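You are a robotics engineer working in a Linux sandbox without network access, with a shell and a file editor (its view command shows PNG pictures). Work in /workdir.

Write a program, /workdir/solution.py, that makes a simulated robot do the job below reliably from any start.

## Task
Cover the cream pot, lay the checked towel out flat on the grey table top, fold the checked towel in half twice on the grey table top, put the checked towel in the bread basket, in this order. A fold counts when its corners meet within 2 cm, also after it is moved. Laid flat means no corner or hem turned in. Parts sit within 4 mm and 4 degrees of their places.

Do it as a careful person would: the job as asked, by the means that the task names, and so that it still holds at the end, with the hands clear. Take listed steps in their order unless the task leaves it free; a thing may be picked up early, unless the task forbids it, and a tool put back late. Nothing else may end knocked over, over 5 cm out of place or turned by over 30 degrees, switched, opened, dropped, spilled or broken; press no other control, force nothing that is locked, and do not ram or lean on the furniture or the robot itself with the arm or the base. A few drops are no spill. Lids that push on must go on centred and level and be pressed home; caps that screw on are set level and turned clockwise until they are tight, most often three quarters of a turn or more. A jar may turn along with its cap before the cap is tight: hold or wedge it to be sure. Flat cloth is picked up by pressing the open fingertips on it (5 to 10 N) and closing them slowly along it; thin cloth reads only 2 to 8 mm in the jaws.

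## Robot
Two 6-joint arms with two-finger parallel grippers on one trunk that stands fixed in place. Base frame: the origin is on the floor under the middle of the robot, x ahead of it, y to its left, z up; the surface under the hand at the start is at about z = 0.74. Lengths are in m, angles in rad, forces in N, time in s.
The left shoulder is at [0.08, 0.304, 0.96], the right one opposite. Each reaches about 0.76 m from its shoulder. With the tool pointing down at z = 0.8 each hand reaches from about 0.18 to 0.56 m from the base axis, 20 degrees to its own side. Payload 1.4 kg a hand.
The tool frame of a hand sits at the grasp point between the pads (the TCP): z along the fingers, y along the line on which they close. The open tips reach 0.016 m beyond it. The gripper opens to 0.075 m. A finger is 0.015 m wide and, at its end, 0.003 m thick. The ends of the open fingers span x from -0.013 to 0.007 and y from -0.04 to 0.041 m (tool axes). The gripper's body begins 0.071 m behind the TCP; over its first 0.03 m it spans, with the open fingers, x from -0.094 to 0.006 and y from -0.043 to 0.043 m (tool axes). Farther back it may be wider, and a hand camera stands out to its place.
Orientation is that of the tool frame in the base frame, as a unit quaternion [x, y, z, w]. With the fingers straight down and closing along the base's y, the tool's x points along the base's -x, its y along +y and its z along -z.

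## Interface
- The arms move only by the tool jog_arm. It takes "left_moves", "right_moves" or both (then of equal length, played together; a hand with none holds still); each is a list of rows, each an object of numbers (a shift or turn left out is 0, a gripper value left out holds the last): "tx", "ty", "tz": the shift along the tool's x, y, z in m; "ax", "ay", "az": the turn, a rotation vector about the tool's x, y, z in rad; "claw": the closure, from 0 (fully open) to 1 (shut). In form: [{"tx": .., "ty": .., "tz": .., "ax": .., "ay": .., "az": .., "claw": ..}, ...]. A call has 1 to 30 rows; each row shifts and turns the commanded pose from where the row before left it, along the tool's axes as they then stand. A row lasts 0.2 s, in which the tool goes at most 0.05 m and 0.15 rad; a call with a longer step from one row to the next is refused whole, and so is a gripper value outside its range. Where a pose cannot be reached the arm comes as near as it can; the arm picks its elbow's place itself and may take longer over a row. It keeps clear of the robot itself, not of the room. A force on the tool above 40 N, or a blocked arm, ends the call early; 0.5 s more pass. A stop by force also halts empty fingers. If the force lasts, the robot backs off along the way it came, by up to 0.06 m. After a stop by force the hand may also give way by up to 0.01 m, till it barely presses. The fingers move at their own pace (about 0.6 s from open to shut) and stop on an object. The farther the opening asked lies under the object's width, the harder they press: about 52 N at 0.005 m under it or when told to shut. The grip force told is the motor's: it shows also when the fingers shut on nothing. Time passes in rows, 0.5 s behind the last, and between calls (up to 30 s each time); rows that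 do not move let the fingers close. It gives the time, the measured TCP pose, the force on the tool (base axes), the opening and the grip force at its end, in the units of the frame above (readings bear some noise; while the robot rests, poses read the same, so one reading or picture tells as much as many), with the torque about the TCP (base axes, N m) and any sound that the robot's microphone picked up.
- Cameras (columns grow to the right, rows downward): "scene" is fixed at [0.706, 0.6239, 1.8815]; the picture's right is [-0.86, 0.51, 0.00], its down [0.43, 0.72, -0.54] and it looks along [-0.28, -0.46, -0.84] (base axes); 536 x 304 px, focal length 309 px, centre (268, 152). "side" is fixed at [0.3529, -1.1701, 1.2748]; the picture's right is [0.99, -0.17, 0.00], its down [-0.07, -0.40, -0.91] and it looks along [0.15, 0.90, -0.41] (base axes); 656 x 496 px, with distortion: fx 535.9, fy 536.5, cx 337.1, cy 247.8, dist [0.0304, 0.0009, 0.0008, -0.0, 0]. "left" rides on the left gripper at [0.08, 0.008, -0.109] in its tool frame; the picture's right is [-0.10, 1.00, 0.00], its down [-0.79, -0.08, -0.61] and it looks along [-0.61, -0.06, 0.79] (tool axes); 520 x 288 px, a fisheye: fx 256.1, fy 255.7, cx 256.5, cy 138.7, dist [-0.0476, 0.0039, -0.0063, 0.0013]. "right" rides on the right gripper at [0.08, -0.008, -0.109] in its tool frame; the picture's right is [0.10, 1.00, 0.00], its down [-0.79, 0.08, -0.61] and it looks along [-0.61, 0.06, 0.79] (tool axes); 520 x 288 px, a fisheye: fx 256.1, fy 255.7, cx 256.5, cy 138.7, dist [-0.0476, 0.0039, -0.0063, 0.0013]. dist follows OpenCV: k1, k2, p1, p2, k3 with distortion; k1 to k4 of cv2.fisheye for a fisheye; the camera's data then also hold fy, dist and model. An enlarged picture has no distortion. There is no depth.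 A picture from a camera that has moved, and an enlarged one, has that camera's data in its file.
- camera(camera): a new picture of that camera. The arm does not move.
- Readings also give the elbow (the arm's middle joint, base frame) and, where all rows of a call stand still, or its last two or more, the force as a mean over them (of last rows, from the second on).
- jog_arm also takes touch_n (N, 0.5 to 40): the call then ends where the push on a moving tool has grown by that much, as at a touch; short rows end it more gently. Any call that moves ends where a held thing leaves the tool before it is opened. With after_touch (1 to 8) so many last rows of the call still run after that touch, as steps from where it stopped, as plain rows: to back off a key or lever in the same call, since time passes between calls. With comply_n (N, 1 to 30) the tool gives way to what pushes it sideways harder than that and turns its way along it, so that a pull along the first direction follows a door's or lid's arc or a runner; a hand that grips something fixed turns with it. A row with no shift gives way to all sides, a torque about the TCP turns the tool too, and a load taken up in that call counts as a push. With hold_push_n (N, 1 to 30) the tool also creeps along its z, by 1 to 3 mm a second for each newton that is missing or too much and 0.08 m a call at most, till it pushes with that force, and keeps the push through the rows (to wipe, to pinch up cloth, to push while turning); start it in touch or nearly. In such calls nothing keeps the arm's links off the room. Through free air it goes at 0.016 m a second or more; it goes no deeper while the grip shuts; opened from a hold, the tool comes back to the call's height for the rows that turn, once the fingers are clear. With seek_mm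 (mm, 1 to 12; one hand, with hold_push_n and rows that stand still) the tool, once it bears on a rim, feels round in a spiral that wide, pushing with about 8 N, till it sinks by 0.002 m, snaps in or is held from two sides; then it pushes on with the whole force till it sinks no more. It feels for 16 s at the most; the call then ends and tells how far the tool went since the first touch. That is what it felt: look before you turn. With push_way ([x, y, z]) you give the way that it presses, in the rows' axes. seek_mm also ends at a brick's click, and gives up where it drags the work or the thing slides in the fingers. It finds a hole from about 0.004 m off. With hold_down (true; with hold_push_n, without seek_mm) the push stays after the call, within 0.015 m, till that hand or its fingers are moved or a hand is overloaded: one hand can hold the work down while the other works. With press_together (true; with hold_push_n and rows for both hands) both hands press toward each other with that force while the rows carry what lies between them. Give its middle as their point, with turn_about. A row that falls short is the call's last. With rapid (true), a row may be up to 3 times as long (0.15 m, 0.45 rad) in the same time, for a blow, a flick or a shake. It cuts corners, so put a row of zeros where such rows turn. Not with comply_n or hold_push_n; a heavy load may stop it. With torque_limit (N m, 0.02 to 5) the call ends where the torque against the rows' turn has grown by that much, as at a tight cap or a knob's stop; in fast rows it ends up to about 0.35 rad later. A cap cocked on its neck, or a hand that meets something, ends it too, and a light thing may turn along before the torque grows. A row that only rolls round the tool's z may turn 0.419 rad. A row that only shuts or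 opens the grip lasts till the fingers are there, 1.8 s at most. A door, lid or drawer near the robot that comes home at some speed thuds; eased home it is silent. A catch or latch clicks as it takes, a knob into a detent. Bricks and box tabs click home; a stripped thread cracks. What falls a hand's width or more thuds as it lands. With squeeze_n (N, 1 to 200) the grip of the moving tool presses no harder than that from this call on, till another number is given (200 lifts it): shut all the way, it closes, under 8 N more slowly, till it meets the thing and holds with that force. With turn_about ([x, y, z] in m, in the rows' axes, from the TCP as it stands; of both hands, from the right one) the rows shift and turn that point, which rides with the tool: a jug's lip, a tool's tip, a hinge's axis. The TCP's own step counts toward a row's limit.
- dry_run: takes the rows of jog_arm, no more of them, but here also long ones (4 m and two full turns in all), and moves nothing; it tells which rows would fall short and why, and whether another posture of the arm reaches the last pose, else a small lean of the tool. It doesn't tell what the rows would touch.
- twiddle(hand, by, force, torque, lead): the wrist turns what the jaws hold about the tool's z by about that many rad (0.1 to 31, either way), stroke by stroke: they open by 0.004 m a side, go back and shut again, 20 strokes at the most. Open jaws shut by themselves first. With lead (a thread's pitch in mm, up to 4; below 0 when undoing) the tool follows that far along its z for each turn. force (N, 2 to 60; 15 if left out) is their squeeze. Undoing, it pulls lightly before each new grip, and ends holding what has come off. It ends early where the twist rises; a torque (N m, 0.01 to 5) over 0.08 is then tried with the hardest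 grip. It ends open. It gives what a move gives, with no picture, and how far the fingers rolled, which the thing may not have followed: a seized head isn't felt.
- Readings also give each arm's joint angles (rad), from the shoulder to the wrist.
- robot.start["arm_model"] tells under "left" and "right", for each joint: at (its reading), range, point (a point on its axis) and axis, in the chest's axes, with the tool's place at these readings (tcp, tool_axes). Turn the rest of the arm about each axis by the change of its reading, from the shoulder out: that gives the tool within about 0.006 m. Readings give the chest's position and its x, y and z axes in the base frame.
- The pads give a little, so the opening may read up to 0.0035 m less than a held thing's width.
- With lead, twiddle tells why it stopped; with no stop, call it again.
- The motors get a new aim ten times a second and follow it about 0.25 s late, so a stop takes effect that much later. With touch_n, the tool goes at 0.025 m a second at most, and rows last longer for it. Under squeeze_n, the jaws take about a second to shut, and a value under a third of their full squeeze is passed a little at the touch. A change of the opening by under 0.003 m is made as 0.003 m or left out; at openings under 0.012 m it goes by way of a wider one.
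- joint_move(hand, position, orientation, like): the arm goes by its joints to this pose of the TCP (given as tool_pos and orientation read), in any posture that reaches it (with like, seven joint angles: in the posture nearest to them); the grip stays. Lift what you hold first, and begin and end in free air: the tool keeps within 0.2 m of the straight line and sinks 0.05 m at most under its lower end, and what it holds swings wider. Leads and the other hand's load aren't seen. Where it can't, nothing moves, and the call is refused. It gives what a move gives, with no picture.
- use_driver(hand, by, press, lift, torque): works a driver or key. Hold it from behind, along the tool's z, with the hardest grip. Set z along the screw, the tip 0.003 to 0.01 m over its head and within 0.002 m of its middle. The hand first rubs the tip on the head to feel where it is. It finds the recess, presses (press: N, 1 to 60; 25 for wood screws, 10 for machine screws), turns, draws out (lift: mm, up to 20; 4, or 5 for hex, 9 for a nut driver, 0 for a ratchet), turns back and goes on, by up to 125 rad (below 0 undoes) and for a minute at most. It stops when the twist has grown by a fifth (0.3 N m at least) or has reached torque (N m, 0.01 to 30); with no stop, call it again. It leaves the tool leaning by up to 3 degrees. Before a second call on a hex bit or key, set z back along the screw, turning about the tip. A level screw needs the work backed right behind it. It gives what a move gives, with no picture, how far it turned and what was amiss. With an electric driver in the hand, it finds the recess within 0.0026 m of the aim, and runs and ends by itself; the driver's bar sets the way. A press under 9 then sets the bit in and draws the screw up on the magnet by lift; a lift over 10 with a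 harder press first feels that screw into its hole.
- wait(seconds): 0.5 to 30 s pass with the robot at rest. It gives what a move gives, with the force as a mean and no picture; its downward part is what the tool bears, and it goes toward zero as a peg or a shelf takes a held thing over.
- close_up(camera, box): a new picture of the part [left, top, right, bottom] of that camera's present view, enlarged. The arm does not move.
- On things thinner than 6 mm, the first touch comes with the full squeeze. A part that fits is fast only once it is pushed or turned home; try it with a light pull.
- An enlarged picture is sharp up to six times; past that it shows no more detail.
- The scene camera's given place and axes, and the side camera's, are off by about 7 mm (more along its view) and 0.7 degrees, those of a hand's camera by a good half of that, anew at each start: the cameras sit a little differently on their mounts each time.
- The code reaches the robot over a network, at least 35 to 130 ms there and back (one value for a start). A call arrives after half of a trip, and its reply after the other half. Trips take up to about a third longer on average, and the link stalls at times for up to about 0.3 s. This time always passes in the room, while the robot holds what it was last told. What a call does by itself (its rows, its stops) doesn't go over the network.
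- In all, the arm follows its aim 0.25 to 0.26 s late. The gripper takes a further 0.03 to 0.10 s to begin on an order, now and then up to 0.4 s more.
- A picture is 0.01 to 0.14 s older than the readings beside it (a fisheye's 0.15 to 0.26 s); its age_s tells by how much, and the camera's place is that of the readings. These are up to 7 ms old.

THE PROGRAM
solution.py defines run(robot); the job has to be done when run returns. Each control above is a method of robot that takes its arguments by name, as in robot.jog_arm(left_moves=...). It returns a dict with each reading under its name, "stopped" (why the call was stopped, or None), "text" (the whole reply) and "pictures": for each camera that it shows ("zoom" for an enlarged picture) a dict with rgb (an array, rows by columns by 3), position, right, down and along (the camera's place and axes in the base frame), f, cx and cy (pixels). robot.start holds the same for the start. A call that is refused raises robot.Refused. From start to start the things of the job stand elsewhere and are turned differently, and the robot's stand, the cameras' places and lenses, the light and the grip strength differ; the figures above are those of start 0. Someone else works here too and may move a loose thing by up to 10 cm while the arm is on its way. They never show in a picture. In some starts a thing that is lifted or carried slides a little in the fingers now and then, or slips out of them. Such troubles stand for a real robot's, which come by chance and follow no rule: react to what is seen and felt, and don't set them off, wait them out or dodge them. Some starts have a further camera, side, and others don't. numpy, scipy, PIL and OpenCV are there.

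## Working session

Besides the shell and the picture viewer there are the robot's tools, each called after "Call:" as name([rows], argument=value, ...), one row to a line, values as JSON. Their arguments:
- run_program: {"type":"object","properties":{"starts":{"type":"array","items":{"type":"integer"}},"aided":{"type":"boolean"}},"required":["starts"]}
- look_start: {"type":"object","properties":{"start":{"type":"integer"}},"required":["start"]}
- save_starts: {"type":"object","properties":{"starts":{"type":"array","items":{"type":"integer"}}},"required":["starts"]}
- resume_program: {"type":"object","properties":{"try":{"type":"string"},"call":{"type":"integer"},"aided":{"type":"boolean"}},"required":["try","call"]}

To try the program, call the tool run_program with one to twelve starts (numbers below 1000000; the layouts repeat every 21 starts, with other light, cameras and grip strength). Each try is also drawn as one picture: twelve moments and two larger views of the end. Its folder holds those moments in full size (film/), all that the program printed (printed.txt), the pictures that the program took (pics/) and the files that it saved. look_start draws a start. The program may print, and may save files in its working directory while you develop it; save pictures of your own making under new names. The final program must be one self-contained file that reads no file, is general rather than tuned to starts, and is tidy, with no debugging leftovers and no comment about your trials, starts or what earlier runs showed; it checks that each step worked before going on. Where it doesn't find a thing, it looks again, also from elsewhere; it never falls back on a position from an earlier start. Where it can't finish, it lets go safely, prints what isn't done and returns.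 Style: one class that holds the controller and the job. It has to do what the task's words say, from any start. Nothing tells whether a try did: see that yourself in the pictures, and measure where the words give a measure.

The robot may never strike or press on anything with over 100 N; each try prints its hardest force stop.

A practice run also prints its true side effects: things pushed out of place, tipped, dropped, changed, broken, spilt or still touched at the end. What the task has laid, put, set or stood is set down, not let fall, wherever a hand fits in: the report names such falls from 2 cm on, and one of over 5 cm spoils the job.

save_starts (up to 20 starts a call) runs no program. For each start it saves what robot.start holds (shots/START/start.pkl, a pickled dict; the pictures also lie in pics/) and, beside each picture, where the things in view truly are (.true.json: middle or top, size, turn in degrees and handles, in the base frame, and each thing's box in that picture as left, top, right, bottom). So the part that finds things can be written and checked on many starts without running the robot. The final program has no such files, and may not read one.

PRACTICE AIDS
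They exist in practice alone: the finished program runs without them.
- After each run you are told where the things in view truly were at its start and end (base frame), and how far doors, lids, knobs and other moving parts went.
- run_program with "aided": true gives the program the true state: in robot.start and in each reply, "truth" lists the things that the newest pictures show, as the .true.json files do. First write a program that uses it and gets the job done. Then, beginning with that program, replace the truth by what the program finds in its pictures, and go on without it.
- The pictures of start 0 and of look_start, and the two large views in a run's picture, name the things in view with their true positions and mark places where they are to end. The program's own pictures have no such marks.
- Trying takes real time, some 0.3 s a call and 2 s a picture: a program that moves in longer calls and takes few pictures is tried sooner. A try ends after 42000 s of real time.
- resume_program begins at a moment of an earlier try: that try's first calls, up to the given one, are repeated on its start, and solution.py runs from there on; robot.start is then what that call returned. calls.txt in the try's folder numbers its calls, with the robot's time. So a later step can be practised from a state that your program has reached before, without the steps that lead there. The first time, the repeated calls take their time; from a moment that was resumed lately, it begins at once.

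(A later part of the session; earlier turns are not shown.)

```bash
cd /workdir; cat src/00_head.py src/10_motion.py src/50_fold.py
```

```text
"""Cover the cream pot, lay the towel out flat, fold it twice and put it in the bread basket.

A place of a hand is six numbers: x, y, z of its fingertips, the heading (the way its camera
faces, seen from above) and the lean of the fingers toward that heading and to the left of it.
"""
import contextlib
import itertools
from types import SimpleNamespace

import cv2
import numpy as np
from scipy import ndimage
from scipy.optimize import least_squares
from scipy.spatial.transform import Rotation

HANDS = ("left", "right")
OTHER = {"left": "right", "right": "left"}
SIDE = {"left": 1.0, "right": -1.0}
UP = np.array([0.0, 0.0, 1.0])
STEPS = ("cover the pot", "lay the towel flat", "fold it twice", "put it in the basket")
SETBACKS = (RuntimeError, ValueError, IndexError)

# The robot.
SHOULDER = {"left": np.array([0.06, 0.3, 0.96]), "right": np.array([0.06, -0.3, 0.96])}
SHOULDER_OUT, UPPER_ARM, FOREARM, FOREARM_BEND, WRIST = 0.02, 0.264, 0.2522, 0.2402, 0.074
WRIST_TO_TCP = np.array([0.044, 0.0, 0.1663])
JOINT_LOW = np.array([-2.4, -1.4, 0.78, -1.42, -1.4, -1.95])
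JOINT_HIGH = np.array([2.4, 1.95, 2.95, 1.42, 1.4, 1.95])
POINTING_DOWN = np.diag([-1.0, 1.0, -1.0])
FULL_OPENING = 0.075
FINGERTIP = np.array([0.003, 0.0, 0.016])
BULGES = np.array([[0.085, 0.0, -0.16], [0.085, 0.0, -0.11], [0.0, 0.06, -0.055], [0.0, -0.06, -0.055], [-0.044, 0.0, -0.24],
                   [-0.094, 0.03, -0.071], [-0.094, -0.03, -0.071]])
UNDERSIDE = np.array([[x, y, z] for x, z in ((-0.094, -0.071), (-0.06, -0.065), (-0.03, -0.025), (0.0, -0.071), (0.1, -0.11))
                      for y in (-0.04, 0.0, 0.04)])
TRUNK_FRONT, TRUNK_TOP = 0.19, 0.93
WIDE_BOX = [90, 0, 430, 200]
FINGER_PEAKS = np.array([[0.0055, -0.0397, 0.016], [0.0055, 0.0397, 0.016]])

# The things.
TABLE_Z = 0.74
TOWEL_LONG, TOWEL_SHORT, CHECK = 0.47, 0.33, 0.0394
INSET = 0.021
HEAP_HANG, CORNER_HANG, HEM_HANG, DIAGONAL_HANG = 0.41, 0.555, 0.3, 0.22
LEAST_SPAN, HEM_SPAN, DIAGONAL_SPAN = 0.37, 0.445, 0.55
BASKET_HALF, BASKET_TOP = np.array([0.1525, 0.1175]), 0.785
TABLE_HALF, BOARD_HALF = np.array([0.345, 0.595]), np.array([0.047, 0.095])
SIGNS = np.array([[1, 1], [1, -1], [-1, -1], [-1, 1]])

# The pot and its lid: rings of (radius, height) from where the two meet. A pose is x, y, z and two tilts.
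POT = ((0.0365, -0.05), (0.037, -0.002), (0.036, 0.0))
LID = ((0.029, -0.007), (0.037, 0.0005), (0.0368, 0.0025), (0.011, 0.027), (0.0085, 0.03))
LID_ON_POT = POT[:1] + LID[1:]
LID_IN_HAND = ((0.011, 0.03), (0.0305, -0.007), *LID[1:3])
POT_RIM, KNOB = 0.803, 0.023

# The map of the table: a grid of points in the base frame.
CELL = 0.002
GRID = np.stack(np.meshgrid(np.arange(0, 1, CELL), np.arange(-1, 1, CELL), indexing="ij"), -1)


def turn(vector):
    """Rotation matrix of a rotation vector."""
    return cv2.Rodrigues(np.asarray(vector, float))[0]


def turn_between(first, second):
    """Rotation vector, in the axes of the first orientation, that leads to the second."""
    return Rotation.from_matrix(first.T @ second).as_rotvec()


def norm(vectors):
    return np.linalg.norm(vectors, axis=-1)


def unit(vectors):
    return vectors / (norm(vectors)[..., None] + 1e-12)


def bearing(vector):
    return np.arctan2(vector[1], vector[0])


def way(angle):
    return np.array([np.cos(angle), np.sin(angle)])


def wrap(angle):
    return (angle + np.pi) % (2 * np.pi) - np.pi


def at_height(points, z):
    points = np.asarray(points, float)[..., :2]
    return np.concatenate([points, np.full(points.shape[:-1] + (1,), z)], -1)


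def across(vector):
    return np.array([-vector[1], vector[0]])


def place_at(point, height, heading, lean=0.0, cant=0.0):
    """The place at some height over a point of the table."""
    return np.r_[point[:2], TABLE_Z + height, heading, lean, cant]


def shifted(place, step=(0, 0), rise=0.0):
    return place + np.r_[step, rise, 0, 0, 0]


def axes_at(place):
    return turn(place[3] * UP) @ turn([place[5], -place[4], 0]) @ POINTING_DOWN


def outside(pose, half, points):
    """How far points lie outside a rectangle with this middle and turn, seen from above."""
    return (abs((points[..., :2] - pose[:2]) @ np.c_[way(pose[2]), across(way(pose[2]))]) - half).max(-1)


def round_body(shape, pose):
    """Points on the rings of a round thing."""
    ring = way(np.linspace(0, 2 * np.pi, 48, endpoint=False)).T
    return pose[:3] + np.array([at_height(radius * ring, z) for radius, z in shape]) @ turn([*pose[3:], 0]).T


def silhouette(view, points):
    """The pixels of a view that a convex thing with these points covers."""
    pixels = project(view, points).reshape(-1, 2).clip(-3000, 3000).astype(np.int32)
    return cv2.fillConvexPoly(np.zeros(view["rgb"].shape[:2], np.uint8), cv2.convexHull(pixels), 1) > 0


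def disc(radius):
    """A round window on the map."""
    return cv2.getStructuringElement(cv2.MORPH_ELLIPSE, (2 * round(radius / CELL) + 1,) * 2)


def on_map(values, points):
    return ndimage.map_coordinates(values, np.moveaxis((points - GRID[0, 0]) / CELL, -1, 0), order=0)


def tool_pose(hand, joints):
    """Forward kinematics: position and axes of the tool."""
    swing, shoulder, elbow, pitch, sideways, roll = joints
    slopes = np.array([shoulder, shoulder + elbow - FOREARM_BEND, shoulder + elbow + pitch])
    links = np.array([UPPER_ARM, FOREARM, WRIST])
    plane = turn(swing * UP)
    axes = plane @ turn([0, slopes[2], 0]) @ turn([-sideways, 0, 0]) @ turn(roll * UP)
    wrist = plane @ [SHOULDER_OUT + links @ np.sin(slopes), 0, links @ np.cos(slopes)]
    return SHOULDER[hand] + wrist + axes @ WRIST_TO_TCP, axes


def joint_angles(hand, position, axes):
    """Inverse kinematics; beyond its reach the arm comes out straight."""
    wrist = position - axes @ WRIST_TO_TCP - SHOULDER[hand]
    swing = bearing(wrist)
    local = turn(-swing * UP) @ axes
    slope = np.arctan2(local[0, 2], local[2, 2]) % (2 * np.pi)
    unrolled = np.array([np.cos(slope), 0, -np.sin(slope)]) @ local
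    out = np.hypot(*wrist[:2]) - SHOULDER_OUT - WRIST * np.sin(slope)
    high = wrist[2] - WRIST * np.cos(slope)
    bend = np.arccos(np.clip((out**2 + high**2 - UPPER_ARM**2 - FOREARM**2) / (2 * UPPER_ARM * FOREARM), -1, 1))
    shoulder = np.arctan2(out, high) - np.arctan2(FOREARM * np.sin(bend), UPPER_ARM + FOREARM * np.cos(bend))
    elbow = bend + FOREARM_BEND
    return np.array([swing, shoulder, elbow, slope - shoulder - elbow,
                     np.arcsin(np.clip(local[1, 2], -1, 1)), -bearing(unrolled)])


def project(view, points):
    """Pixels at which points of the room appear in a view; points behind it land far outside."""
    x, y, z = np.moveaxis((np.asarray(points, float) - view["position"]) @ view["axes"], -1, 0)
    if view.get("model") == "fisheye":
        radius = np.hypot(x, y) + 1e-9
        angle = np.minimum(np.arctan2(radius, z), 1.4)
        scale = angle * np.polyval([*view["dist"][::-1], 1], angle**2) / radius
    else:
        scale = 1 / np.maximum(z, 1e-3)
    return np.stack([view["cx"] + view["f"] * x * scale, view["cy"] + view.get("fy", view["f"]) * y * scale], -1) - 0.5


def sight_lines(view, pixels):
    """Unit directions, in the camera's axes, in which pixels look."""
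    flat = (np.asarray(pixels, float) + 0.5 - [view["cx"], view["cy"]]) / [view["f"], view.get("fy", view["f"])]
    radius = norm(flat)[..., None]
    angle = np.arctan(radius)
    if view.get("model") == "fisheye":
        for _ in range(8):
            angle = radius / np.polyval([*view["dist"][::-1], 1], angle**2)
    return np.concatenate([unit(flat) * np.sin(angle), np.cos(angle)], -1)


class TowelJob:
    """The controller of both arms and the job that it does with them."""

    def __init__(self, robot):
        self.robot = robot
        self.state, self.done = robot.start, 0
        self.joint_error = {hand: np.zeros(6) for hand in HANDS}
        self.base_error = {hand: np.zeros(3) for hand in HANDS}
        self.aimed = {hand: self.reading(hand) for hand in HANDS}
        self.place = {hand: np.r_[position + axes @ FINGERTIP, bearing(-axes[:, 0]), 0, 0]
                      for hand, (position, axes) in self.aimed.items()}
        self.table_middle, self.table_turn, self.centre, self.lane = None, 0.0, 0.0, 0.0
        self.pot = self.lid = self.basket = self.basket_edge = self.board = self.board_edge = None
        self.told_mount, self.mount, self.backward = {}, {}, {}
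        for hand, (position, axes) in self.aimed.items():
            picture = robot.start["pictures"][hand]
            self.told_mount[hand] = self.mount[hand] = (
                (picture["position"] - position) @ axes,
                axes.T @ np.c_[picture["right"], picture["down"], picture["along"]])

    def reading(self, hand):
        return (np.array(self.state[hand + "_tool_pos"]),
                Rotation.from_quat(self.state[hand + "_orientation"]).as_matrix())

    def opening(self, hand):
        return self.state[hand + "_grip_width"]

    def corrected(self, hand, position, axes, sign=1):
        """The true pose for a reading of the tool or, with sign -1, the reading for a true pose."""
        shift = self.base_error[hand]
        joints = joint_angles(hand, position - shift * (sign < 0), axes)
        moved, axes = tool_pose(hand, joints + sign * self.joint_error[hand])
        return position + moved - tool_pose(hand, joints)[0] + sign * shift, axes

    def pose(self, hand):
        return self.corrected(hand, *self.reading(hand))

    def fingertips(self, hand):
        position, axes = self.pose(hand)
        return position + axes @ FINGERTIP

    def in_reach(self, hand, point, axes):
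        """Whether the fingertips can be at a point with the joints in range and the hand clear of things."""
        position = point - axes @ FINGERTIP - self.base_error[hand]
        joints = joint_angles(hand, position, axes) - self.joint_error[hand]
        bulges = position + BULGES @ axes.T
        underside = np.maximum(point, [-9, -9, TABLE_Z]) + (UNDERSIDE - FINGERTIP) @ axes.T
        return bool((joints > JOINT_LOW).all() and (joints < JOINT_HIGH).all()
                    and (bulges[:, 0] + np.maximum(bulges[:, 2] - TRUNK_TOP, 0) > TRUNK_FRONT).all()
                    and (underside[:, 2] > self.skyline(underside)).all())

    def skyline(self, points):
        """How high the covered pot and the basket's rim stand at some points, with a margin."""
        heights = np.zeros(len(points))
        if self.pot is not None and self.covered():
            heights = np.interp(norm(points[:, :2] - self.pot[:2]), [0.025, 0.05, 0.07], [0.845, 0.822, 0.7])
        if self.basket is not None:
            heights = np.maximum(heights, (abs(self.off_basket(points)) < 0.02) * (BASKET_TOP + 0.005))
        return heights

    def off_basket(self, points):
        return outside(self.basket, BASKET_HALF, points)

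    def orientation(self, hand, place, slack=2.0):
        """The tool's axes at a place, tilted by up to slack outward or toward the trunk as the reach needs."""
        axes = axes_at(place)
        outward = np.r_[way(bearing(place[:2] - SHOULDER[hand][:2]) - np.pi / 2), 0]
        for extra in np.arange(0, slack + 0.01, 0.025):
            for tilted in (turn(outward * extra) @ axes, turn([0, min(extra, 0.8), 0]) @ axes):
                if self.in_reach(hand, place[:3], tilted):
                    return tilted
        return None

    def tilt_needed(self, hand, place):
        axes = self.orientation(hand, place)
        return np.inf if axes is None else np.arccos(np.clip(-axes[2, 2], -1, 1))

    def command(self, hand, place):
        """The reading of the tool that puts the hand at a place or, too near the trunk, a little ahead of it."""
        for ahead in np.arange(6) * 0.01:
            axes = self.orientation(hand, shifted(place, (ahead, 0)))
            if axes is not None:
                return self.corrected(hand, place[:3] + [ahead, 0, 0] - axes @ FINGERTIP, axes, -1)
        raise RuntimeError(f"the {hand} hand cannot reach {place[:3].round(2)}")

    def move(self, routes, pace=0.048, claw=None, rest=0, **options):
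        """Take one or both hands, in step, along lists of places."""
        routes = {hand: np.vstack([self.place[hand], route]) for hand, route in routes.items()}
        legs = np.diff(list(routes.values()), axis=1)
        counts = np.maximum(norm(legs[..., :3]) / pace, norm(legs[..., 3:]) / max(0.135, 2.8 * pace)).max(0).astype(int) + 1
        marks = np.concatenate([leg + np.arange(1, count + 1) / count for leg, count in enumerate(counts)])
        paths = {}
        for hand, route in routes.items():
            places = np.array([np.interp(marks, range(len(route)), column) for column in route.T]).T
            paths[hand] = [self.command(hand, place) for place in places]
            paths[hand] += paths[hand][-1:] * rest
        for hand, route in routes.items():
            self.place[hand] = route[-1].copy()
        self.follow(paths, claw, **options)

    def follow(self, paths, claw=None, **options):
        """Send poses, in terms of the readings, as rows; claw is one closure or one for each pose."""
        count = len(next(iter(paths.values())))
        claws = [None] * count if claw is None else np.broadcast_to(claw, count)
        rows, stride = {hand: [] for hand in paths}, 3 if options.get("rapid") else 1
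        for index in range(count):
            steps = {hand: (path[index][0] - self.aimed[hand][0], turn_between(self.aimed[hand][1], path[index][1]))
                     for hand, path in paths.items()}
            parts = int(max(max(norm(shift) / 0.0498, norm(spin) / 0.148) for shift, spin in steps.values()) / stride) + 1
            for hand, (shift, spin) in steps.items():
                for part in range(parts):
                    step = np.r_[shift @ self.aimed[hand][1] @ turn(spin * part / parts), spin] / parts
                    row = dict(zip(("tx", "ty", "tz", "ax", "ay", "az"), step.round(6).tolist()))
                    rows[hand].append(row if claws[index] is None else {**row, "claw": float(claws[index])})
                self.aimed[hand] = paths[hand][index]
        for first in range(0, len(rows[hand]), 30):
            self.state = self.robot.jog_arm(**{hand + "_moves": rows[hand][first:first + 30] for hand in rows}, **options)
            if self.state["stopped"] or "out of reach" in self.state["text"]:
                for hand in paths:
                    self.take_stock(hand)
                raise RuntimeError(f"a move fell short ({self.state['stopped'] or 'out of reach'})")
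        for hand in paths:
            if self.place[hand][2] > TABLE_Z:
                self.track(hand)

    def take_stock(self, hand):
        """Start anew from where a hand has come to rest."""
        axes = self.pose(hand)[1]
        outward = bearing(self.fingertips(hand)[:2] - SHOULDER[hand][:2])
        heading = outward + wrap(bearing(axes[:, 1]) - np.pi / 2 - outward)
        self.aimed[hand] = self.reading(hand)
< truncated lines 321-335 >
                    paths[hand] = [(self.aimed[hand][0] + wanted[0] - position,
                                    wanted[1] @ axes.T @ self.aimed[hand][1])] * 2
            if not paths:
                return
            self.follow(paths)

    def nudge(self, steps, pace=0.012, **options):
        """Shift hands by a step each in short rows, keeping what settling has made up."""
        shares = np.linspace(0, 1, int(max(map(norm, steps.values())) / pace) + 2)[1:]
        paths = {}
        for hand, step in steps.items():
            position, axes = self.aimed[hand]
            self.place[hand][:3] += step
            paths[hand] = [(position + share * step, axes) for share in shares]
        self.follow(paths, **options)

    def lift(self, hands, height, **options):
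        self.move({hand: [shifted(self.place[hand], rise=height)] for hand in hands}, **options)

    def grip(self, hands, width):
        """Set the jaws, also where the arm falls short of its pose."""
        with contextlib.suppress(RuntimeError):
            self.follow({hand: [self.aimed[hand]] for hand in hands}, 1 - width / FULL_OPENING)

    def spot(self, ahead, aside):
        """A point on the table, measured from its middle away from the robot and to the left."""
        return self.table_middle + ahead * way(self.table_turn) + aside * across(way(self.table_turn))

    def on_table(self, points):
        """The reverse of spot."""
        return (points[..., :2] - self.table_middle) @ np.c_[way(self.table_turn), across(way(self.table_turn))]

    def abreast(self, x):
        """How far ahead of the table's middle a point lies that is x ahead of the robot."""
        return self.on_table(np.array([x, 0.0]))[0]

    def station(self, hand, ahead, aside, height, heading=None, lean=0.0):
        """A place over the table. The hand faces away from its shoulder or, as far as the wrist rolls, a given way."""
        point = self.spot(ahead, aside)
        outward = bearing(point - SHOULDER[hand][:2])
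        roll = 0 if heading is None else np.clip(self.table_turn + heading - outward, -1.65, 1.65)
        return place_at(point, height, outward + roll, lean)

    def park(self, hand):
        """Take an empty hand up and out of the other's way."""
        aside = place_at([0.3, 0.42 * SIDE[hand]], 0.28, 0.3 * SIDE[hand], 0.2)
        if norm(self.place[hand] - aside) > 0.001:
            self.move({hand: [self.raised(hand), aside]}, claw=0)

    def raised(self, hand):
        """The place over a hand at which it is clear of everything on the table."""
        return shifted(self.place[hand], rise=max(TABLE_Z + 0.13 - self.place[hand][2], 0))


    # ------------------------------------------------------------------ folding the towel and putting it away

    def frame_of(self, towel):
        """The middle of the rectangle round the towel, and the steps from there to its far and its left side."""
        box = self.rectangle_of(towel)[0]
        ahead, aside = sorted((box[1:3] - box[:2]) / 2, key=lambda step: -abs(unit(step) @ way(self.table_turn)))
        return box.mean(0), ahead * np.sign(ahead @ way(self.table_turn)), aside * np.sign(aside @ across(way(self.table_turn)))

    @staticmethod
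    def reach_of(towel, point, direction):
        """How far the stripes that run in a direction go on from a point."""
        steps, aside = np.arange(0, 0.3, CELL / 2), np.linspace(-0.5, 0.5, 20, endpoint=False) * CHECK
        band = point + steps[:, None, None] * direction + aside[:, None] * across(direction)
        swing = abs(on_map(towel.blue, band) @ np.exp(2j * np.pi * aside / CHECK)) * on_map(towel.mask, band).any(1)
        return steps[swing > 0.45 * np.median(swing[swing > 0])].max()

    @staticmethod
    def course(origin, direction, heading, steps):
        """Places along a line, from rows of the distance, the height and the fingers' backward slant."""
        back = -direction @ np.c_[way(heading), across(way(heading))]
        return [place_at(origin + distance * direction, height, heading, *(slant * back)) for distance, height, slant in steps]

    def trail(self, courses, gap=0.035):
        """Lift the cloth clear of the table, trail it out along its course and let it go."""
        self.move({hand: [np.r_[self.place[hand][:2], course[0][2], self.place[hand][3:]]] for hand, course in courses.items()}, pace=0.03)
        self.note("shot2", "lifted")
        self.move({hand: course[:1] for hand, course in courses.items()}, pace=0.03, rest=4)
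        self.check_hold(courses)
        self.note("shot2", "hangs")
        self.move({hand: course[1:] for hand, course in courses.items()}, pace=0.02, rest=1)
        self.check_hold(courses)
        self.note("shot2", "down")
        self.let_go(courses, gap)

    @staticmethod
    def phase_of(blue, mask, point, direction):
        """The swing of a map's blueness with the checks along a direction, near a point, as a complex number."""
        offsets = GRID[mask] - point[:2]
        weights = np.exp(-(norm(offsets) / 0.035)**2) + 1e-12
        swing = blue[mask] - np.average(blue[mask], weights=weights)
        return np.average(swing * np.exp(-2j * np.pi * (offsets @ direction) / CHECK), weights=weights)

    def midway(self, towel, point, direction, length):
        """The middle of the cloth, so long in a direction, on a line through a point, judged by the hems that show."""
        middles = []
        for step in (direction, -direction):
            end = point + self.reach_of(towel, point, step) * step
            beyond = end + np.outer([0.008], step) + np.outer([-0.02, 0, 0.02], across(step))
            if on_map(towel.seen, beyond).all() and (abs(self.on_table(beyond)) < TABLE_HALF).all():
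                middles.append(end - (length / 2 + 0.004) * step)
        return np.mean(middles or [point], 0)

    def pinch_crease(self, towel, hands, inset, width):
        """Pinch up the cloth's middle line, which runs between two rows of checks, so far in from its ends.

        Two hands take the line along the towel, one hand takes the far end of the line across it.
        """
        def miss(blue, mask, point):
            return -np.angle(self.phase_of(blue, mask, point, direction) / border) * CHECK / (2 * np.pi)

        def press_miss(hand):
            view = self.look(hand)
            blue, seen = self.mapped(view, self.blueness(view), self.fingertips(hand)[2])
            return miss(blue, seen & towel.mask, self.fingertips(hand))

        middle, ahead, aside = self.frame_of(towel)
        along, direction, length = (aside, unit(ahead), TOWEL_SHORT) if len(hands) == 2 else (ahead, unit(aside), TOWEL_LONG)
        line = [self.midway(towel, middle + share * along, direction, length) for share in np.linspace(-0.7, 0.7, 7)]
        border = np.exp(1.33j * np.sign(sum(self.phase_of(towel.blue, towel.mask, point, direction).imag for point in line)))
        self.note("aim", [round(1000 * float(miss(towel.blue, towel.mask, point))) for point in line])
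        places = {}
        for hand in hands:
            point, outward = np.median(line[4:] if hand == "left" else line[:3], 0), SIDE[hand] * unit(along)
            point = point + miss(towel.blue, towel.mask, point) * direction
            point = point + (self.reach_of(towel, point, outward) - inset) * outward
            places[hand] = self.grasp_place(hand, point + miss(towel.blue, towel.mask, point) * direction, outward, 0.15)
        self.hover(places, width)
        unsure = places
        for tries_left in range(3, -1, -1):
            self.press(unsure, 0.0012, 3)
            misses = {hand: press_miss(hand) for hand in unsure}
            self.note("misses", {hand: round(1000 * off, 1) for hand, off in misses.items()})
            unsure = {hand: shifted(places[hand], 0.6 * off * direction) for hand, off in misses.items() if abs(off) > 0.0035}
            if not unsure or not tries_left:
                break
            places.update(unsure)
            self.nudge({hand: 0.045 * UP for hand in unsure}, 0.025)
            self.move({hand: [shifted(place, rise=0.02)] for hand, place in unsure.items()})
        self.level(places)
        if not self.gather(places, width, 0.03):
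            raise RuntimeError("the jaws do not catch the crease")
        self.note("ridge", *places)

    def fold_lengthwise(self, towel):
        """Pinch up the middle of both short hems and trail the two halves out, one on the other. Returns the strip."""
        self.pinch_crease(towel, HANDS, 0.015, 0.05)
        apart = norm(self.fingertips("left") - self.fingertips("right"))
        travel = min(0.23, -0.03 - self.abreast(0.29))
        centre = np.clip(self.on_table(np.array([0.4, 0.0]))[1], self.basket_edge + 0.29, 0.33)
        steps = ((0, 0.172, 0), (0, 0.147, 0), (travel - 0.125, 0.102, 0.18), (travel - 0.028, 0.045, 0.54), (travel, 0.022, 0.6))
        self.trail({hand: self.course(self.spot(-0.03, centre + apart / 2 * SIDE[hand]), -way(self.table_turn),
                                      self.table_turn + np.pi / 2 * np.sign(self.place[hand][3] - self.table_turn), steps) for hand in HANDS})
        return self.checked(self.overlook(centre), TOWEL_LONG, TOWEL_SHORT / 2)

    def fold_across(self, towel):
        """Pinch up the strip's middle and draw both ends up over the table's left edge, which keeps them from turning under.

        The pinch is near the open hems, which would droop apart without it, so the cloth hangs and trails askew.
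        """
        self.park("right")
        self.pinch_crease(towel, ["left"], self.inset2, FULL_OPENING)
        skew, lean = np.arctan2(TOWEL_SHORT / 4 - self.inset2, TOWEL_LONG / 4), self.place["left"][4]
        travel = max(0.3, TABLE_HALF[1] - self.on_table(np.array([0.4, 0.08]))[1])
        edge = max(-0.19 - 0.06 * skew, self.abreast(0.3))
        slope = min(np.tan(skew), (-0.065 - edge) / travel)
        steps = ((-0.06, 0.25 + 0.05 * skew, 0), (-0.06, 0.1, 0), (0.02, 0.08, 0.3), (0.14, 0.04, 0.85), (travel, 0.022, 1))
        course = [place_at(self.spot(edge + slope * max(inward, 0), TABLE_HALF[1] - inward), height,
                           self.table_turn + share * (np.arctan(slope) - skew), lean + (1 - share) * skew, 0.6 * share) for inward, height, share in steps]
        self.move({"left": [np.r_[self.place["left"][:2], course[0][2:]]]}, pace=0.03)
        self.trail({"left": course})
        return self.checked(self.overlook(TABLE_HALF[1] - travel + 0.08), TOWEL_LONG / 2, TOWEL_SHORT / 2)

    def checked(self, towel, long, short):
        """Pass a folded towel on if it is no bigger than it should be: a layer whose corner is off stands out."""
        box = self.rectangle_of(towel)[0]
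        excess = np.sort(norm(box[1:3] - box[:2])) - [short, long]
        self.note("folded", towel, excess)
        if excess.max() > 0.05 or excess.min() < -0.02:
            raise RuntimeError("the corners of the fold do not meet")
        return towel

    def scoop(self, towel):
        """Slide the right hand's lower finger under the last crease and shut the jaws on all four layers."""
        middle, ahead, aside = self.frame_of(towel)
        inward = unit(aside)
        crease = middle - inward * self.reach_of(towel, middle, -inward)
        start = place_at(crease - 0.003 * inward - 0.018 * unit(ahead), 0.018, bearing(ahead), 0, 1.1)
        self.move({"right": [self.raised("right"), shifted(start, rise=0.1), shifted(start, rise=0.02)]}, claw=0.47)
        self.settle(["right"], 0.0025, 2)
        self.nudge({"right": -0.026 * UP})
        self.nudge({"right": np.r_[0.052 * inward, 0]}, 0.005, touch_n=18)
        self.grip(["right"], 0)
        self.note("scooped", self.opening("right"))
        self.move({"right": [shifted(self.place["right"], rise=0.06), place_at(crease + 0.09 * inward, 0.15, start[3])]}, pace=0.025)

    def put_in_basket(self, towel):
        """Take the folded towel by its crease and draw it over the basket's far rim onto its floor."""
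        self.park("left")
        self.confirm_basket()
        self.scoop(towel)
        along = way(self.basket[2])
        steps = ((-0.04, 0.25, 0), (-0.04, 0.21, 0), (0.03, 0.198, 0.1), (0.095, 0.158, 0.3), (0.135, 0.1, 0.4), (0.16, 0.07, 0.4), (0.222, 0.03, 0.4))
        self.trail({"right": self.course(self.basket[:2] + BASKET_HALF[0] * along, -along, self.basket[2] - np.pi / 2, steps)}, 0.03)
        towel = self.checked(self.towel_in([self.view_down("right", self.basket, 0.22)]), TOWEL_LONG / 2, TOWEL_SHORT / 2)
        self.note("in basket", self.off_basket(towel.points).max())
        if self.off_basket(towel.points).max() > 0.01:
            raise RuntimeError("the towel does not lie in the basket")

    def confirm_basket(self):
        """Look at the basket anew, since it may have been moved."""
        views = [self.look("scene")]
        for swing in (-0.6, 0.6, 0):
            self.regard("right", at_height(self.basket, TABLE_Z), 0.26, swing)
            views.append(self.look("right"))
        if not self.find_basket(views):
            raise RuntimeError("the basket is not to be seen")

    # ------------------------------------------------------------------ the whole job

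    def lid_sits(self):
        hand = min(HANDS, key=lambda hand: norm(self.pot[:3] - SHOULDER[hand]))
        self.park(OTHER[hand])
        sits = self.inspect_pot(hand) and self.covered()
        self.park(hand)
        return sits

    def come_to_rest(self):
        """Lower whatever a hand still holds, let it go and take both hands clear."""
        for hand in HANDS:
            self.take_stock(hand)
            with contextlib.suppress(*SETBACKS):
                if self.holds(hand):
                    self.move({hand: [place_at(self.place[hand], 0.03, *self.place[hand][3:])]}, pace=0.02, touch_n=12)
            with contextlib.suppress(*SETBACKS):
                self.give_up_hold(hand)

    def work(self):
        """Take the steps in their order, and start over where one goes wrong."""
        self.survey()
        for _ in range(5):
            self.done = 0
            self.cover_pot()
            self.done = 1
            self.note("COVERED")
            towel = self.flatten()
            self.done = 2
            self.note("FLAT")
            try:
                towel = self.fold_across(self.fold_lengthwise(towel))
                self.done = 3
                self.put_in_basket(towel)
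                if self.lid_sits():
                    return
            except SETBACKS as setback:
                self.note("TROUBLE", setback)
                self.recover()
        raise RuntimeError("the towel does not come out neatly")

    def run(self):
        try:
            self.work()
            print("The job is done.")
        except (*SETBACKS, self.robot.Refused) as setback:
            self.come_to_rest()
            print(f"Not done: {', '.join(STEPS[self.done:])} ({setback}).")
```

```bash
cd /workdir; sed -n 8,40p <(sed -n '/def take_stock/,/def nudge/p' src/10_motion.py); cat src/40_towel.py
```

```text
    def track(self, hand):
        """Draw the believed command toward the reading: sag and pressing set the two apart unseen."""
        position, axes = self.reading(hand)
        shift, spin = self.aimed[hand][0] - position, turn_between(axes, self.aimed[hand][1])
        self.aimed[hand] = (position + np.clip(0.8 * shift, -0.005, 0.005), axes @ turn(np.clip(0.8 * spin, -0.02, 0.02)))

    def settle(self, hands, within=0.002, tries=3):
        """Make up for the joints' friction till the hands are at their places."""
        for _ in range(tries):
            paths = {}
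            for hand in hands:
                wanted, (position, axes) = self.command(hand, self.place[hand]), self.reading(hand)
                if norm(wanted[0] - position) > within:
                    paths[hand] = [(self.aimed[hand][0] + wanted[0] - position,
                                    wanted[1] @ axes.T @ self.aimed[hand][1])] * 2
            if not paths:
                return
            self.follow(paths)

    def nudge(self, steps, pace=0.012, **options):
    # ------------------------------------------------------------------ handling cloth

    def grasp_place(self, hand, point, along, leeway=1.2):
        """The place on the table whose jaws close most nearly across a direction, with little lean; None if out of reach."""
        outward = bearing(point - SHOULDER[hand][:2])
        choices = []
        for offset, flip, lean in itertools.product(np.arange(-12, 13) * 0.1, (0, np.pi), np.arange(-12, 19) * 0.05):
            roll = wrap(bearing(along) + flip + offset - outward)
            cost = 2 * abs(offset) + 0.7 * abs(lean) + 0.1 * abs(roll) + max(abs(roll) - 1.6, 0)
            if abs(offset) <= leeway and abs(roll) < JOINT_HIGH[5] + 0.3:
                choices.append((cost, outward + roll, lean))
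        for _, heading, lean in sorted(choices):
            clear = outside(self.board, BOARD_HALF, point + np.outer([-0.028, 0.028], across(way(heading)))).min() > 0.006
            if clear and all(self.orientation(hand, place_at(point, height, heading, lean), 0) is not None for height in (-0.035, 0.04)):
                return place_at(point, 0, heading, lean)
        return None

    def hover(self, places, width):
        """Bring the open hands over their places on the table."""
        if any(place is None for place in places.values()):
            raise RuntimeError("the towel lies out of reach")
        self.move({hand: [self.raised(hand), shifted(place, rise=0.11), shifted(place, rise=0.02)] for hand, place in places.items()},
                  claw=1 - width / FULL_OPENING)

    def press(self, places, within=0.0025, tries=2):
        """Set the fingertips down on the table from just over their places."""
        self.settle(places, within, tries)
        # The soft arm slides outward as it presses, so it aims a little toward its shoulder.
        self.nudge({hand: np.r_[0.005 * unit(SHOULDER[hand][:2] - place[:2]), -0.03] for hand, place in places.items()})

    def bear(self, paths, claw=None):
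        """Follow poses while the fingertips press on the table with a steady force."""
        down = np.mean([-UP @ path[0][1] for path in paths.values()], 0)
        self.follow(paths, claw, hold_push_n=8, push_way=unit(down).tolist())

    def unevenness(self, hand):
        """Which fingertip bears the load, from -1 to 1 along the line on which they close."""
        force, torque = (np.array(self.state[hand + key]) @ self.reading(hand)[1] for key in ("_force", "_ft_torque"))
        return np.clip((torque[0] + FINGERTIP[2] * force[1]) / min(force[2], -3) / (self.opening(hand) / 2 + 0.002), -1, 1)

    def level(self, hands):
        """Roll the pressing hands till both fingertips bear."""
        rolls = dict.fromkeys(hands, 0.0)
        for _ in range(4):
            paths = {}
            for hand, roll in rolls.items():
                position, axes = self.aimed[hand]
                rolled = axes @ turn([roll, 0, 0])
                paths[hand] = [(position + (axes - rolled) @ FINGERTIP, rolled)] * 2
            self.bear(paths)
            rolls = {hand: -0.016 * self.unevenness(hand) for hand in hands}
            if max(map(abs, rolls.values())) < 0.007:
                return

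    def gather(self, places, width, rise):
        """Shut the pressing fingertips and lift them. Tells whether they caught cloth."""
        closure = 1 - width / FULL_OPENING
        try:
            self.bear({hand: [self.aimed[hand]] * 3 for hand in places}, [closure, closure, 1])
            self.move({hand: [shifted(place, rise=rise)] for hand, place in places.items()}, pace=0.02)
        except RuntimeError:
            return False
        self.note("pinched", {hand: round(self.opening(hand), 4) for hand in places})
        return all(map(self.holds, places))

    def pinch(self, hand, place, width=FULL_OPENING):
        self.hover({hand: place}, width)
        self.press({hand: place})
        return self.gather({hand: place}, width, 0.05)

    def holds(self, hand):
        return 0.0011 < self.opening(hand) < 0.025

    def check_hold(self, hands):
        if not all(map(self.holds, hands)):
            raise RuntimeError("the towel has slipped from the jaws")

    def can_take(self, hand, corner):
        return self.grasp_place(hand, corner.tip + INSET * corner.inward, corner.inward, 0.9) is not None

    def corner_place(self, hand, corner, least=INSET):
        """The place for pinching a corner as near its tip as can be, and the opening for it."""
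        for inset in least + np.arange(4) * 0.005:
            place = self.grasp_place(hand, corner.tip + inset * corner.inward, corner.inward)
            if place is not None:
                return place, min(2 * inset + 0.01, FULL_OPENING)
        raise RuntimeError("the towel lies out of reach")

    def take_corner(self, hand, corner):
        """Look at a corner from close by and pinch it. Returns how like a hemmed corner it looked."""
        for inset in (INSET, 0.024, 0.03):
            self.move({hand: [self.raised(hand), shifted(self.corner_place(hand, corner, inset)[0], rise=0.13)]}, claw=0, rest=2)
            corner = self.same_corner(self.towel_in([self.look(hand, WIDE_BOX)]), corner)
            self.note("corner", hand, corner.tip, round(corner.likeness, 2))
            if self.pinch(hand, *self.corner_place(hand, corner, inset)):
                self.backward[hand] = corner.inward @ way(self.place[hand][3]) < 0
                return corner.likeness
        raise RuntimeError("the jaws do not catch the corner")

    def take_hem(self, hem):
        """Pinch both corners of a hem, the first giving slack for the second."""
        first = max(HANDS, key=lambda hand: norm(hem.corners[hand].tip - SHOULDER[hand][:2]))
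        second = OTHER[first]
        self.take_corner(first, hem.corners[first])
        self.move({first: [shifted(self.place[first], 0.025 * unit(hem.corners[second].tip - hem.corners[first].tip), -0.02)]})
        self.take_corner(second, hem.corners[second])
        self.check_hold(HANDS)

    def let_go(self, hands, gap=0.045):
        """Open the jaws and draw the fingers back off the cloth."""
        self.settle(hands, 0.004, 1)
        self.note("setting", *hands)
        self.grip(hands, gap)
        backs = {hand: -0.045 * self.orientation(hand, self.place[hand])[:, 2] for hand in hands}
        self.move({hand: [shifted(self.place[hand], back[:2], back[2] + rise) for rise in (0, 0.06)] for hand, back in backs.items()}, pace=0.025)

    def give_up_hold(self, hand):
        """Open the jaws and take the hand away, first from the trunk if it is near."""
        self.grip([hand], FULL_OPENING)
        if self.place[hand][0] < 0.24:
            self.nudge({hand: np.array([0.03, 0, 0.01])})
        self.park(hand)

    def set_down(self, hand):
        """Lower what a hand trails onto the free part of the table and leave it there."""
        aside = np.clip(self.on_table(self.place[hand])[1], self.basket_edge + 0.15, TABLE_HALF[1] - 0.08)
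        self.move({hand: [self.station(hand, self.lane, aside, 0.03)]})
        self.let_go([hand], 0.06)
        self.park(hand)

    def recover(self):
        """After a setback: set down on the table what the hands hold, and take them clear."""
        holder = next((hand for hand in HANDS if self.holds(hand) and self.place[hand][2] > TABLE_Z + 0.08), None)
        for hand in HANDS:
            if hand != holder:
                self.give_up_hold(hand)
        if holder:
            self.trail_out(holder, CORNER_HANG)
            self.set_down(holder)

    # ------------------------------------------------------------------ laying the towel out flat

    def span_places(self, ahead, centre, height, apart, trailing=0.0):
        """Places of both hands with the towel between them; its corners point inward, or by an angle toward the robot."""
        places = {}
        for hand in HANDS:
            place = self.station(hand, ahead, centre + apart / 2 * SIDE[hand], height, SIDE[hand] * (np.pi * self.backward[hand] - np.pi / 2 - trailing))
            # The wrists reach high up only with the fingers leaning forward.
            place[4:] = np.interp(height, [0.1, 0.39], [0, 0.55]) * way(self.table_turn - place[3])
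            places[hand] = place
        return places

    def stretch(self, most=0.6):
        """Hang the towel between the hands and draw them apart till it is taut, or so far at most. Returns how far apart they are."""
        def distance():
            return norm(self.fingertips("left") - self.fingertips("right"))

        centre = min(self.centre, self.on_table(np.array([0.4, 0.1]))[1])
        apart = np.clip(distance() - 0.02, 0.3, most - 0.04)
        ends = self.span_places(-0.13, centre, 0.38, apart)
        middle = (self.place["left"][:2] + self.place["right"][:2] + ends["left"][:2] + ends["right"][:2]) / 4
        line = unit(unit(self.place["left"][:2] - self.place["right"][:2]) + across(way(self.table_turn)))
        self.move({hand: [place_at(middle + apart / 2 * SIDE[hand] * line, 0.24, (self.place[hand][3] + ends[hand][3]) / 2), ends[hand]]
                   for hand in HANDS}, pace=0.04)
        with contextlib.suppress(RuntimeError):
            self.move({hand: [place] for hand, place in self.span_places(-0.13, centre, 0.38, most).items()}, pace=0.012, touch_n=9)
        self.check_hold(HANDS)
        self.note("stretched", round(distance(), 3))
        return distance()

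    def lay(self, apart, course, yaws=(0, 0)):
        """Swing the towel, hanging between both hands, through (ahead, height) pairs, one to a row; yaws are for the hands low and high."""
        centre = min(self.centre, TABLE_HALF[1] - 0.035 - apart / 2)
        steps = [self.span_places(ahead, centre, height, apart - 0.01, np.interp(height, [0.04, 0.15], yaws)) for ahead, height in course]
        self.move({hand: [steps[0][hand]] for hand in HANDS}, pace=0.03, rest=5)
        self.check_hold(HANDS)
        self.note("hanging")
        self.move({hand: [step[hand] for step in steps[1:]] for hand in HANDS}, pace=0.148, rest=1, rapid=True)
        self.check_hold(HANDS)

    def lay_toward(self, apart):
        """Draw the hanging towel toward the robot, so that its lower hem stays behind and lies free."""
        self.lay(apart, [(self.board_edge - 0.013, 0.335), (-0.09, 0.29), (-0.19, 0.2), (-0.25, 0.11), (-0.25, 0.03)])

    def lay_away(self, apart, hang=HEM_HANG, yaws=(0.75, 0.6)):
        """Swing the hanging towel toward the robot and, while it trails, lay it out up to the board."""
        end = self.board_edge - 0.036
        back = max(end - 0.232, self.abreast(0.225))
        swing = [(0.24, hang + 0.08), (0.14, hang + 0.08), (0, hang + 0.08), (0.02, hang + 0.055), (0.06, hang - 0.03), (0.11, 0.55 * hang), (0.165, 0.3 * hang)]
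        self.lay(apart, [(back + ahead, height) for ahead, height in swing] + [(end - 0.04, 0.045), (end - 0.018, 0.036), (end, 0.03)], yaws)

    def trail_out(self, hand, hang):
        """Lift the towel, which hangs by so much from one hand, and trail it out along the table to that hand's side."""
        side, limit = SIDE[hand], TABLE_HALF[1] - 0.04
        tail = np.clip(self.on_table(np.array([0.4, -0.18 * side]))[1], self.basket_edge + 0.08, limit - 0.05)
        head = min(tail + 0.48 * side, limit)
        height = np.sqrt(max((hang - 0.04)**2 - (head - tail)**2, 0.08**2))
        self.move({hand: [np.r_[self.place[hand][:2], max(self.place[hand][2], TABLE_Z + 0.3), self.place[hand][3:]],
                          self.station(hand, self.lane, tail + 0.1 * side, hang + 0.03), self.station(hand, self.lane, tail, hang + 0.03),
                          self.station(hand, self.lane, tail + 0.08 * side, hang - 0.025), self.station(hand, self.lane, head, height)]})
        return head

    def draw_out(self, hand, hang):
        """Trail the towel out with one hand and find its tail with the other."""
        other = OTHER[hand]
        head = self.trail_out(hand, hang)
        self.check_hold([hand])
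        self.move({other: [self.station(other, self.lane - 0.08, head - 0.44 * SIDE[hand], 0.3, 0)]}, claw=0, rest=2)
        towel = self.towel_in([self.look(other, WIDE_BOX)])
        self.note("shot", "tail")
        return self.outermost(towel, towel.points, SIDE[other] * across(way(self.table_turn)))

    def take_heap(self, hand, towel):
        """Pinch the towel somewhere near its middle."""
        for aside in (0.05, -0.05, 0):
            towel = self.towel_in([self.view_down(hand, towel.points.mean(0))])
            depth = ndimage.distance_transform_edt(towel.mask)[towel.mask] * CELL
            points = towel.points[depth > min(0.045, 0.8 * depth.max())]
            point = points[norm(points - towel.points.mean(0) - [0, aside]).argmin()]
            if self.pinch(hand, self.grasp_place(hand, point, point - SHOULDER[hand][:2])):
                return
        raise RuntimeError("the jaws do not catch the towel")

    def take_any_corner(self, towel, doubt):
        """Take a corner that shows, or else draw the towel out till one does. Returns the hand that has it."""
        def nearer(point):
            return "left" if point[1] > -0.02 else "right"

        corners = [corner for corner in towel.corners if corner.likeness > 0.3 + doubt and self.can_take(nearer(corner.tip), corner)]
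        corner = max(corners, key=lambda corner: corner.likeness, default=None)
        hand = nearer(corner.tip if corner else towel.points.mean(0) + [0, 0.1])
        self.park(OTHER[hand])
        if corner is None:
            self.take_heap(hand, towel)
            corner = self.draw_out(hand, HEAP_HANG)
            self.set_down(hand)
            hand = OTHER[hand]
        self.take_corner(hand, corner)
        return hand

    def take_apex(self, hand, apart):
        """Lay down the stretched towel and move one hand on to the corner that trails on its side."""
        side, held = SIDE[hand], OTHER[hand]
        self.lay_away(apart, np.interp(apart, [HEM_SPAN, DIAGONAL_SPAN], [HEM_HANG - 0.03, DIAGONAL_HANG]), (0, 0))
        self.let_go([hand])
        over = self.station(hand, max(-0.24, self.abreast(0.28)), self.on_table(self.place[held])[1] + 0.5 * side, 0.28, -1.2 * side)
        self.move({hand: [self.raised(hand), over]}, claw=0, rest=2)
        towel = self.towel_in([self.look(hand, WIDE_BOX)])
        self.note("shot", "apex")
        beyond = towel.points[norm(towel.points - self.place[held][:2]) > 0.34]
        if not len(beyond):
            raise RuntimeError("the towel's corner is not in view")
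        return self.take_corner(hand, self.same_corner(towel, self.outermost(towel, beyond, -way(self.table_turn - 0.35 * side))))

    def open_up(self, held):
        """From a corner in one hand, change holds till a long hem is stretched between both. Returns how far apart they are."""
        apart = 0.0
        for _ in range(5):
            hand = OTHER[held]
            if apart < LEAST_SPAN:
                self.give_up_hold(hand)
                self.take_corner(hand, self.draw_out(held, CORNER_HANG))
                apart = self.stretch()
            likeness, apart = self.take_apex(hand, apart), self.stretch()
            if LEAST_SPAN < apart < HEM_SPAN:
                return apart
            # A tail is often tucked under, so the hand that surely has a corner keeps it.
            held, apart = (hand, apart) if likeness > 0.4 else (held, 0.0)
        raise RuntimeError("the towel does not open")

    def long_hems(self, towel):
        """Pairs of corners between which a long hem lies on top, the likeliest first."""
        hems = []
        for pair in itertools.combinations(towel.corners, 2):
            left, right = sorted(pair, key=lambda corner: -self.on_table(corner.tip)[1])
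            length, along = norm(left.tip - right.tip), unit(left.tip - right.tip)
            inward = across(along) * np.sign(across(along) @ (left.inward + right.inward))
            strip = np.linspace(left.tip - 0.04 * along, right.tip + 0.04 * along, 30) + 0.025 * inward
            aligned = (on_map(towel.weave * towel.mask, strip) * np.exp(-4j * bearing(along))).real.mean()
            score = aligned - 4 * abs(length - TOWEL_LONG) + 0.15 * (left.likeness + right.likeness)
            if score > 0.3 and -0.11 < length - TOWEL_LONG < 0.03 and self.can_take("left", left) and self.can_take("right", right):
                hems.append(SimpleNamespace(score=score, corners={"left": left, "right": right}, far=inward @ way(self.table_turn) < 0,
                                            clean=min(left.likeness, right.likeness) > 0.3 and length > TOWEL_LONG - 0.03))
        return sorted(hems, key=lambda hem: -hem.score)

    def side_corners(self, towel, sign):
        """The towel's two far corners or, with sign -1, its two near ones, each under the hand on its side."""
        ahead = way(self.table_turn)
        return {hand: self.outermost(towel, towel.points, sign * ahead + SIDE[hand] * across(ahead)) for hand in HANDS}

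    def is_flat(self, towel):
        """Whether the towel shows its whole size and its hems their whole length."""
        far, near = self.side_corners(towel, 1), self.side_corners(towel, -1)
        ring = np.array([corner.tip for corner in (far["left"], far["right"], near["right"], near["left"])])
        short = [TOWEL_LONG, TOWEL_SHORT] * 2 - norm(ring - np.roll(ring, -1, 0))
        self.note("flat?", round(towel.area, 3), short, self.rectangle_of(towel)[1], self.on_table(ring)[:, 0])
        return towel.area > 0.98 and abs(short).max() < 0.02

    def smooth(self, towel):
        """Drag the near ends of the towel's sides out with a fingertip each. Tells whether any lagged."""
        far, near = self.side_corners(towel, 1), self.side_corners(towel, -1)
        hem, places, drags = far["left"].tip - far["right"].tip, {}, {}
        if towel.area < 0.8 or abs(norm(hem) - TOWEL_LONG) > 0.03 or not all(
                any(norm(corner.tip - end.tip) < 0.02 for corner in towel.corners) for end in near.values()):
            return False
        for hand, corner in near.items():
            back, inward = across(unit(hem)), -SIDE[hand] * unit(hem)
            home = far[hand].tip + (TOWEL_SHORT + 0.006) * back
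            side = way(bearing(corner.inward) + SIDE[hand] * np.pi / 4)
            for up in np.arange(0.03, 0.11, 0.01) if 0.014 < norm(home - corner.tip) < 0.11 else ():
                start = corner.tip + up * side - 0.025 * SIDE[hand] * across(side)
                drag = home - up * back + 0.025 * inward - start
                drag += 0.006 * unit(drag)
                place = self.grasp_place(hand, start + drag, back)
                if place is not None and (abs(self.on_table(place)) < TABLE_HALF - 0.012).all():
                    places[hand], drags[hand] = shifted(place, -drag), np.r_[drag, 0]
                    break
        if places:
            self.note("smooth", {hand: (places[hand], drags[hand]) for hand in places})
            self.hover(places, 0)
            self.press(places, 0.004, 1)
            self.bear({hand: [(self.aimed[hand][0] + share * drag, self.aimed[hand][1]) for share in np.r_[0, np.linspace(0, 1, 10), 1]]
                       for hand, drag in drags.items()})
            self.note("dragged", {hand: (self.fingertips(hand) - places[hand][:3], self.state[hand + "_force"]) for hand in places})
            for hand in places:
                self.take_stock(hand)
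            self.lift(places, 0.06)
        return bool(places)

    def flatten(self):
        """Lay the towel toward the robot, which frees its far hem, and out again by that hem, till it lies flat."""
        swings, strokes, setbacks = 1, 0, 0
        for _ in range(30):
            towel = self.find_towel()
            self.note("laid")
            if self.is_flat(towel):
                return towel
            hems = self.long_hems(towel) if setbacks < 2 else []
            ready = [hem for hem in hems if hem.far and hem.clean and (swings == 0 or swings < 3 and towel.area > 0.85)]
            self.note("ROUND", round(towel.area, 2), [(round(hem.score, 2), hem.far, hem.clean) for hem in hems], [round(c.likeness, 2) for c in towel.corners])
            try:
                strokes = (strokes + 1) * (strokes < 2 and self.smooth(towel))
                if strokes:
                    continue
                if hems:
                    self.take_hem((ready or hems)[0])
                    hand, apart = "right", self.stretch(HEM_SPAN)
                else:
                    hand, apart = self.take_any_corner(towel, 0.4 * setbacks), 0.0
                if apart < LEAST_SPAN:
                    ready, apart = [], self.open_up(hand)
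                self.note("LAY", round(apart, 3), "away" if ready else "toward")
                (self.lay_away if ready else self.lay_toward)(apart)
                self.let_go(HANDS)
                # Hems on a towel that shows only half its size may be those of two layers.
                swings, setbacks = (swings + 1) * bool(ready), (setbacks + 1) * (bool(hems) and towel.area < 0.56)
            except SETBACKS as setback:
                self.note("TROUBLE", setback)
                setbacks += 1
                self.recover()
        raise RuntimeError("the towel does not lie flat")
```

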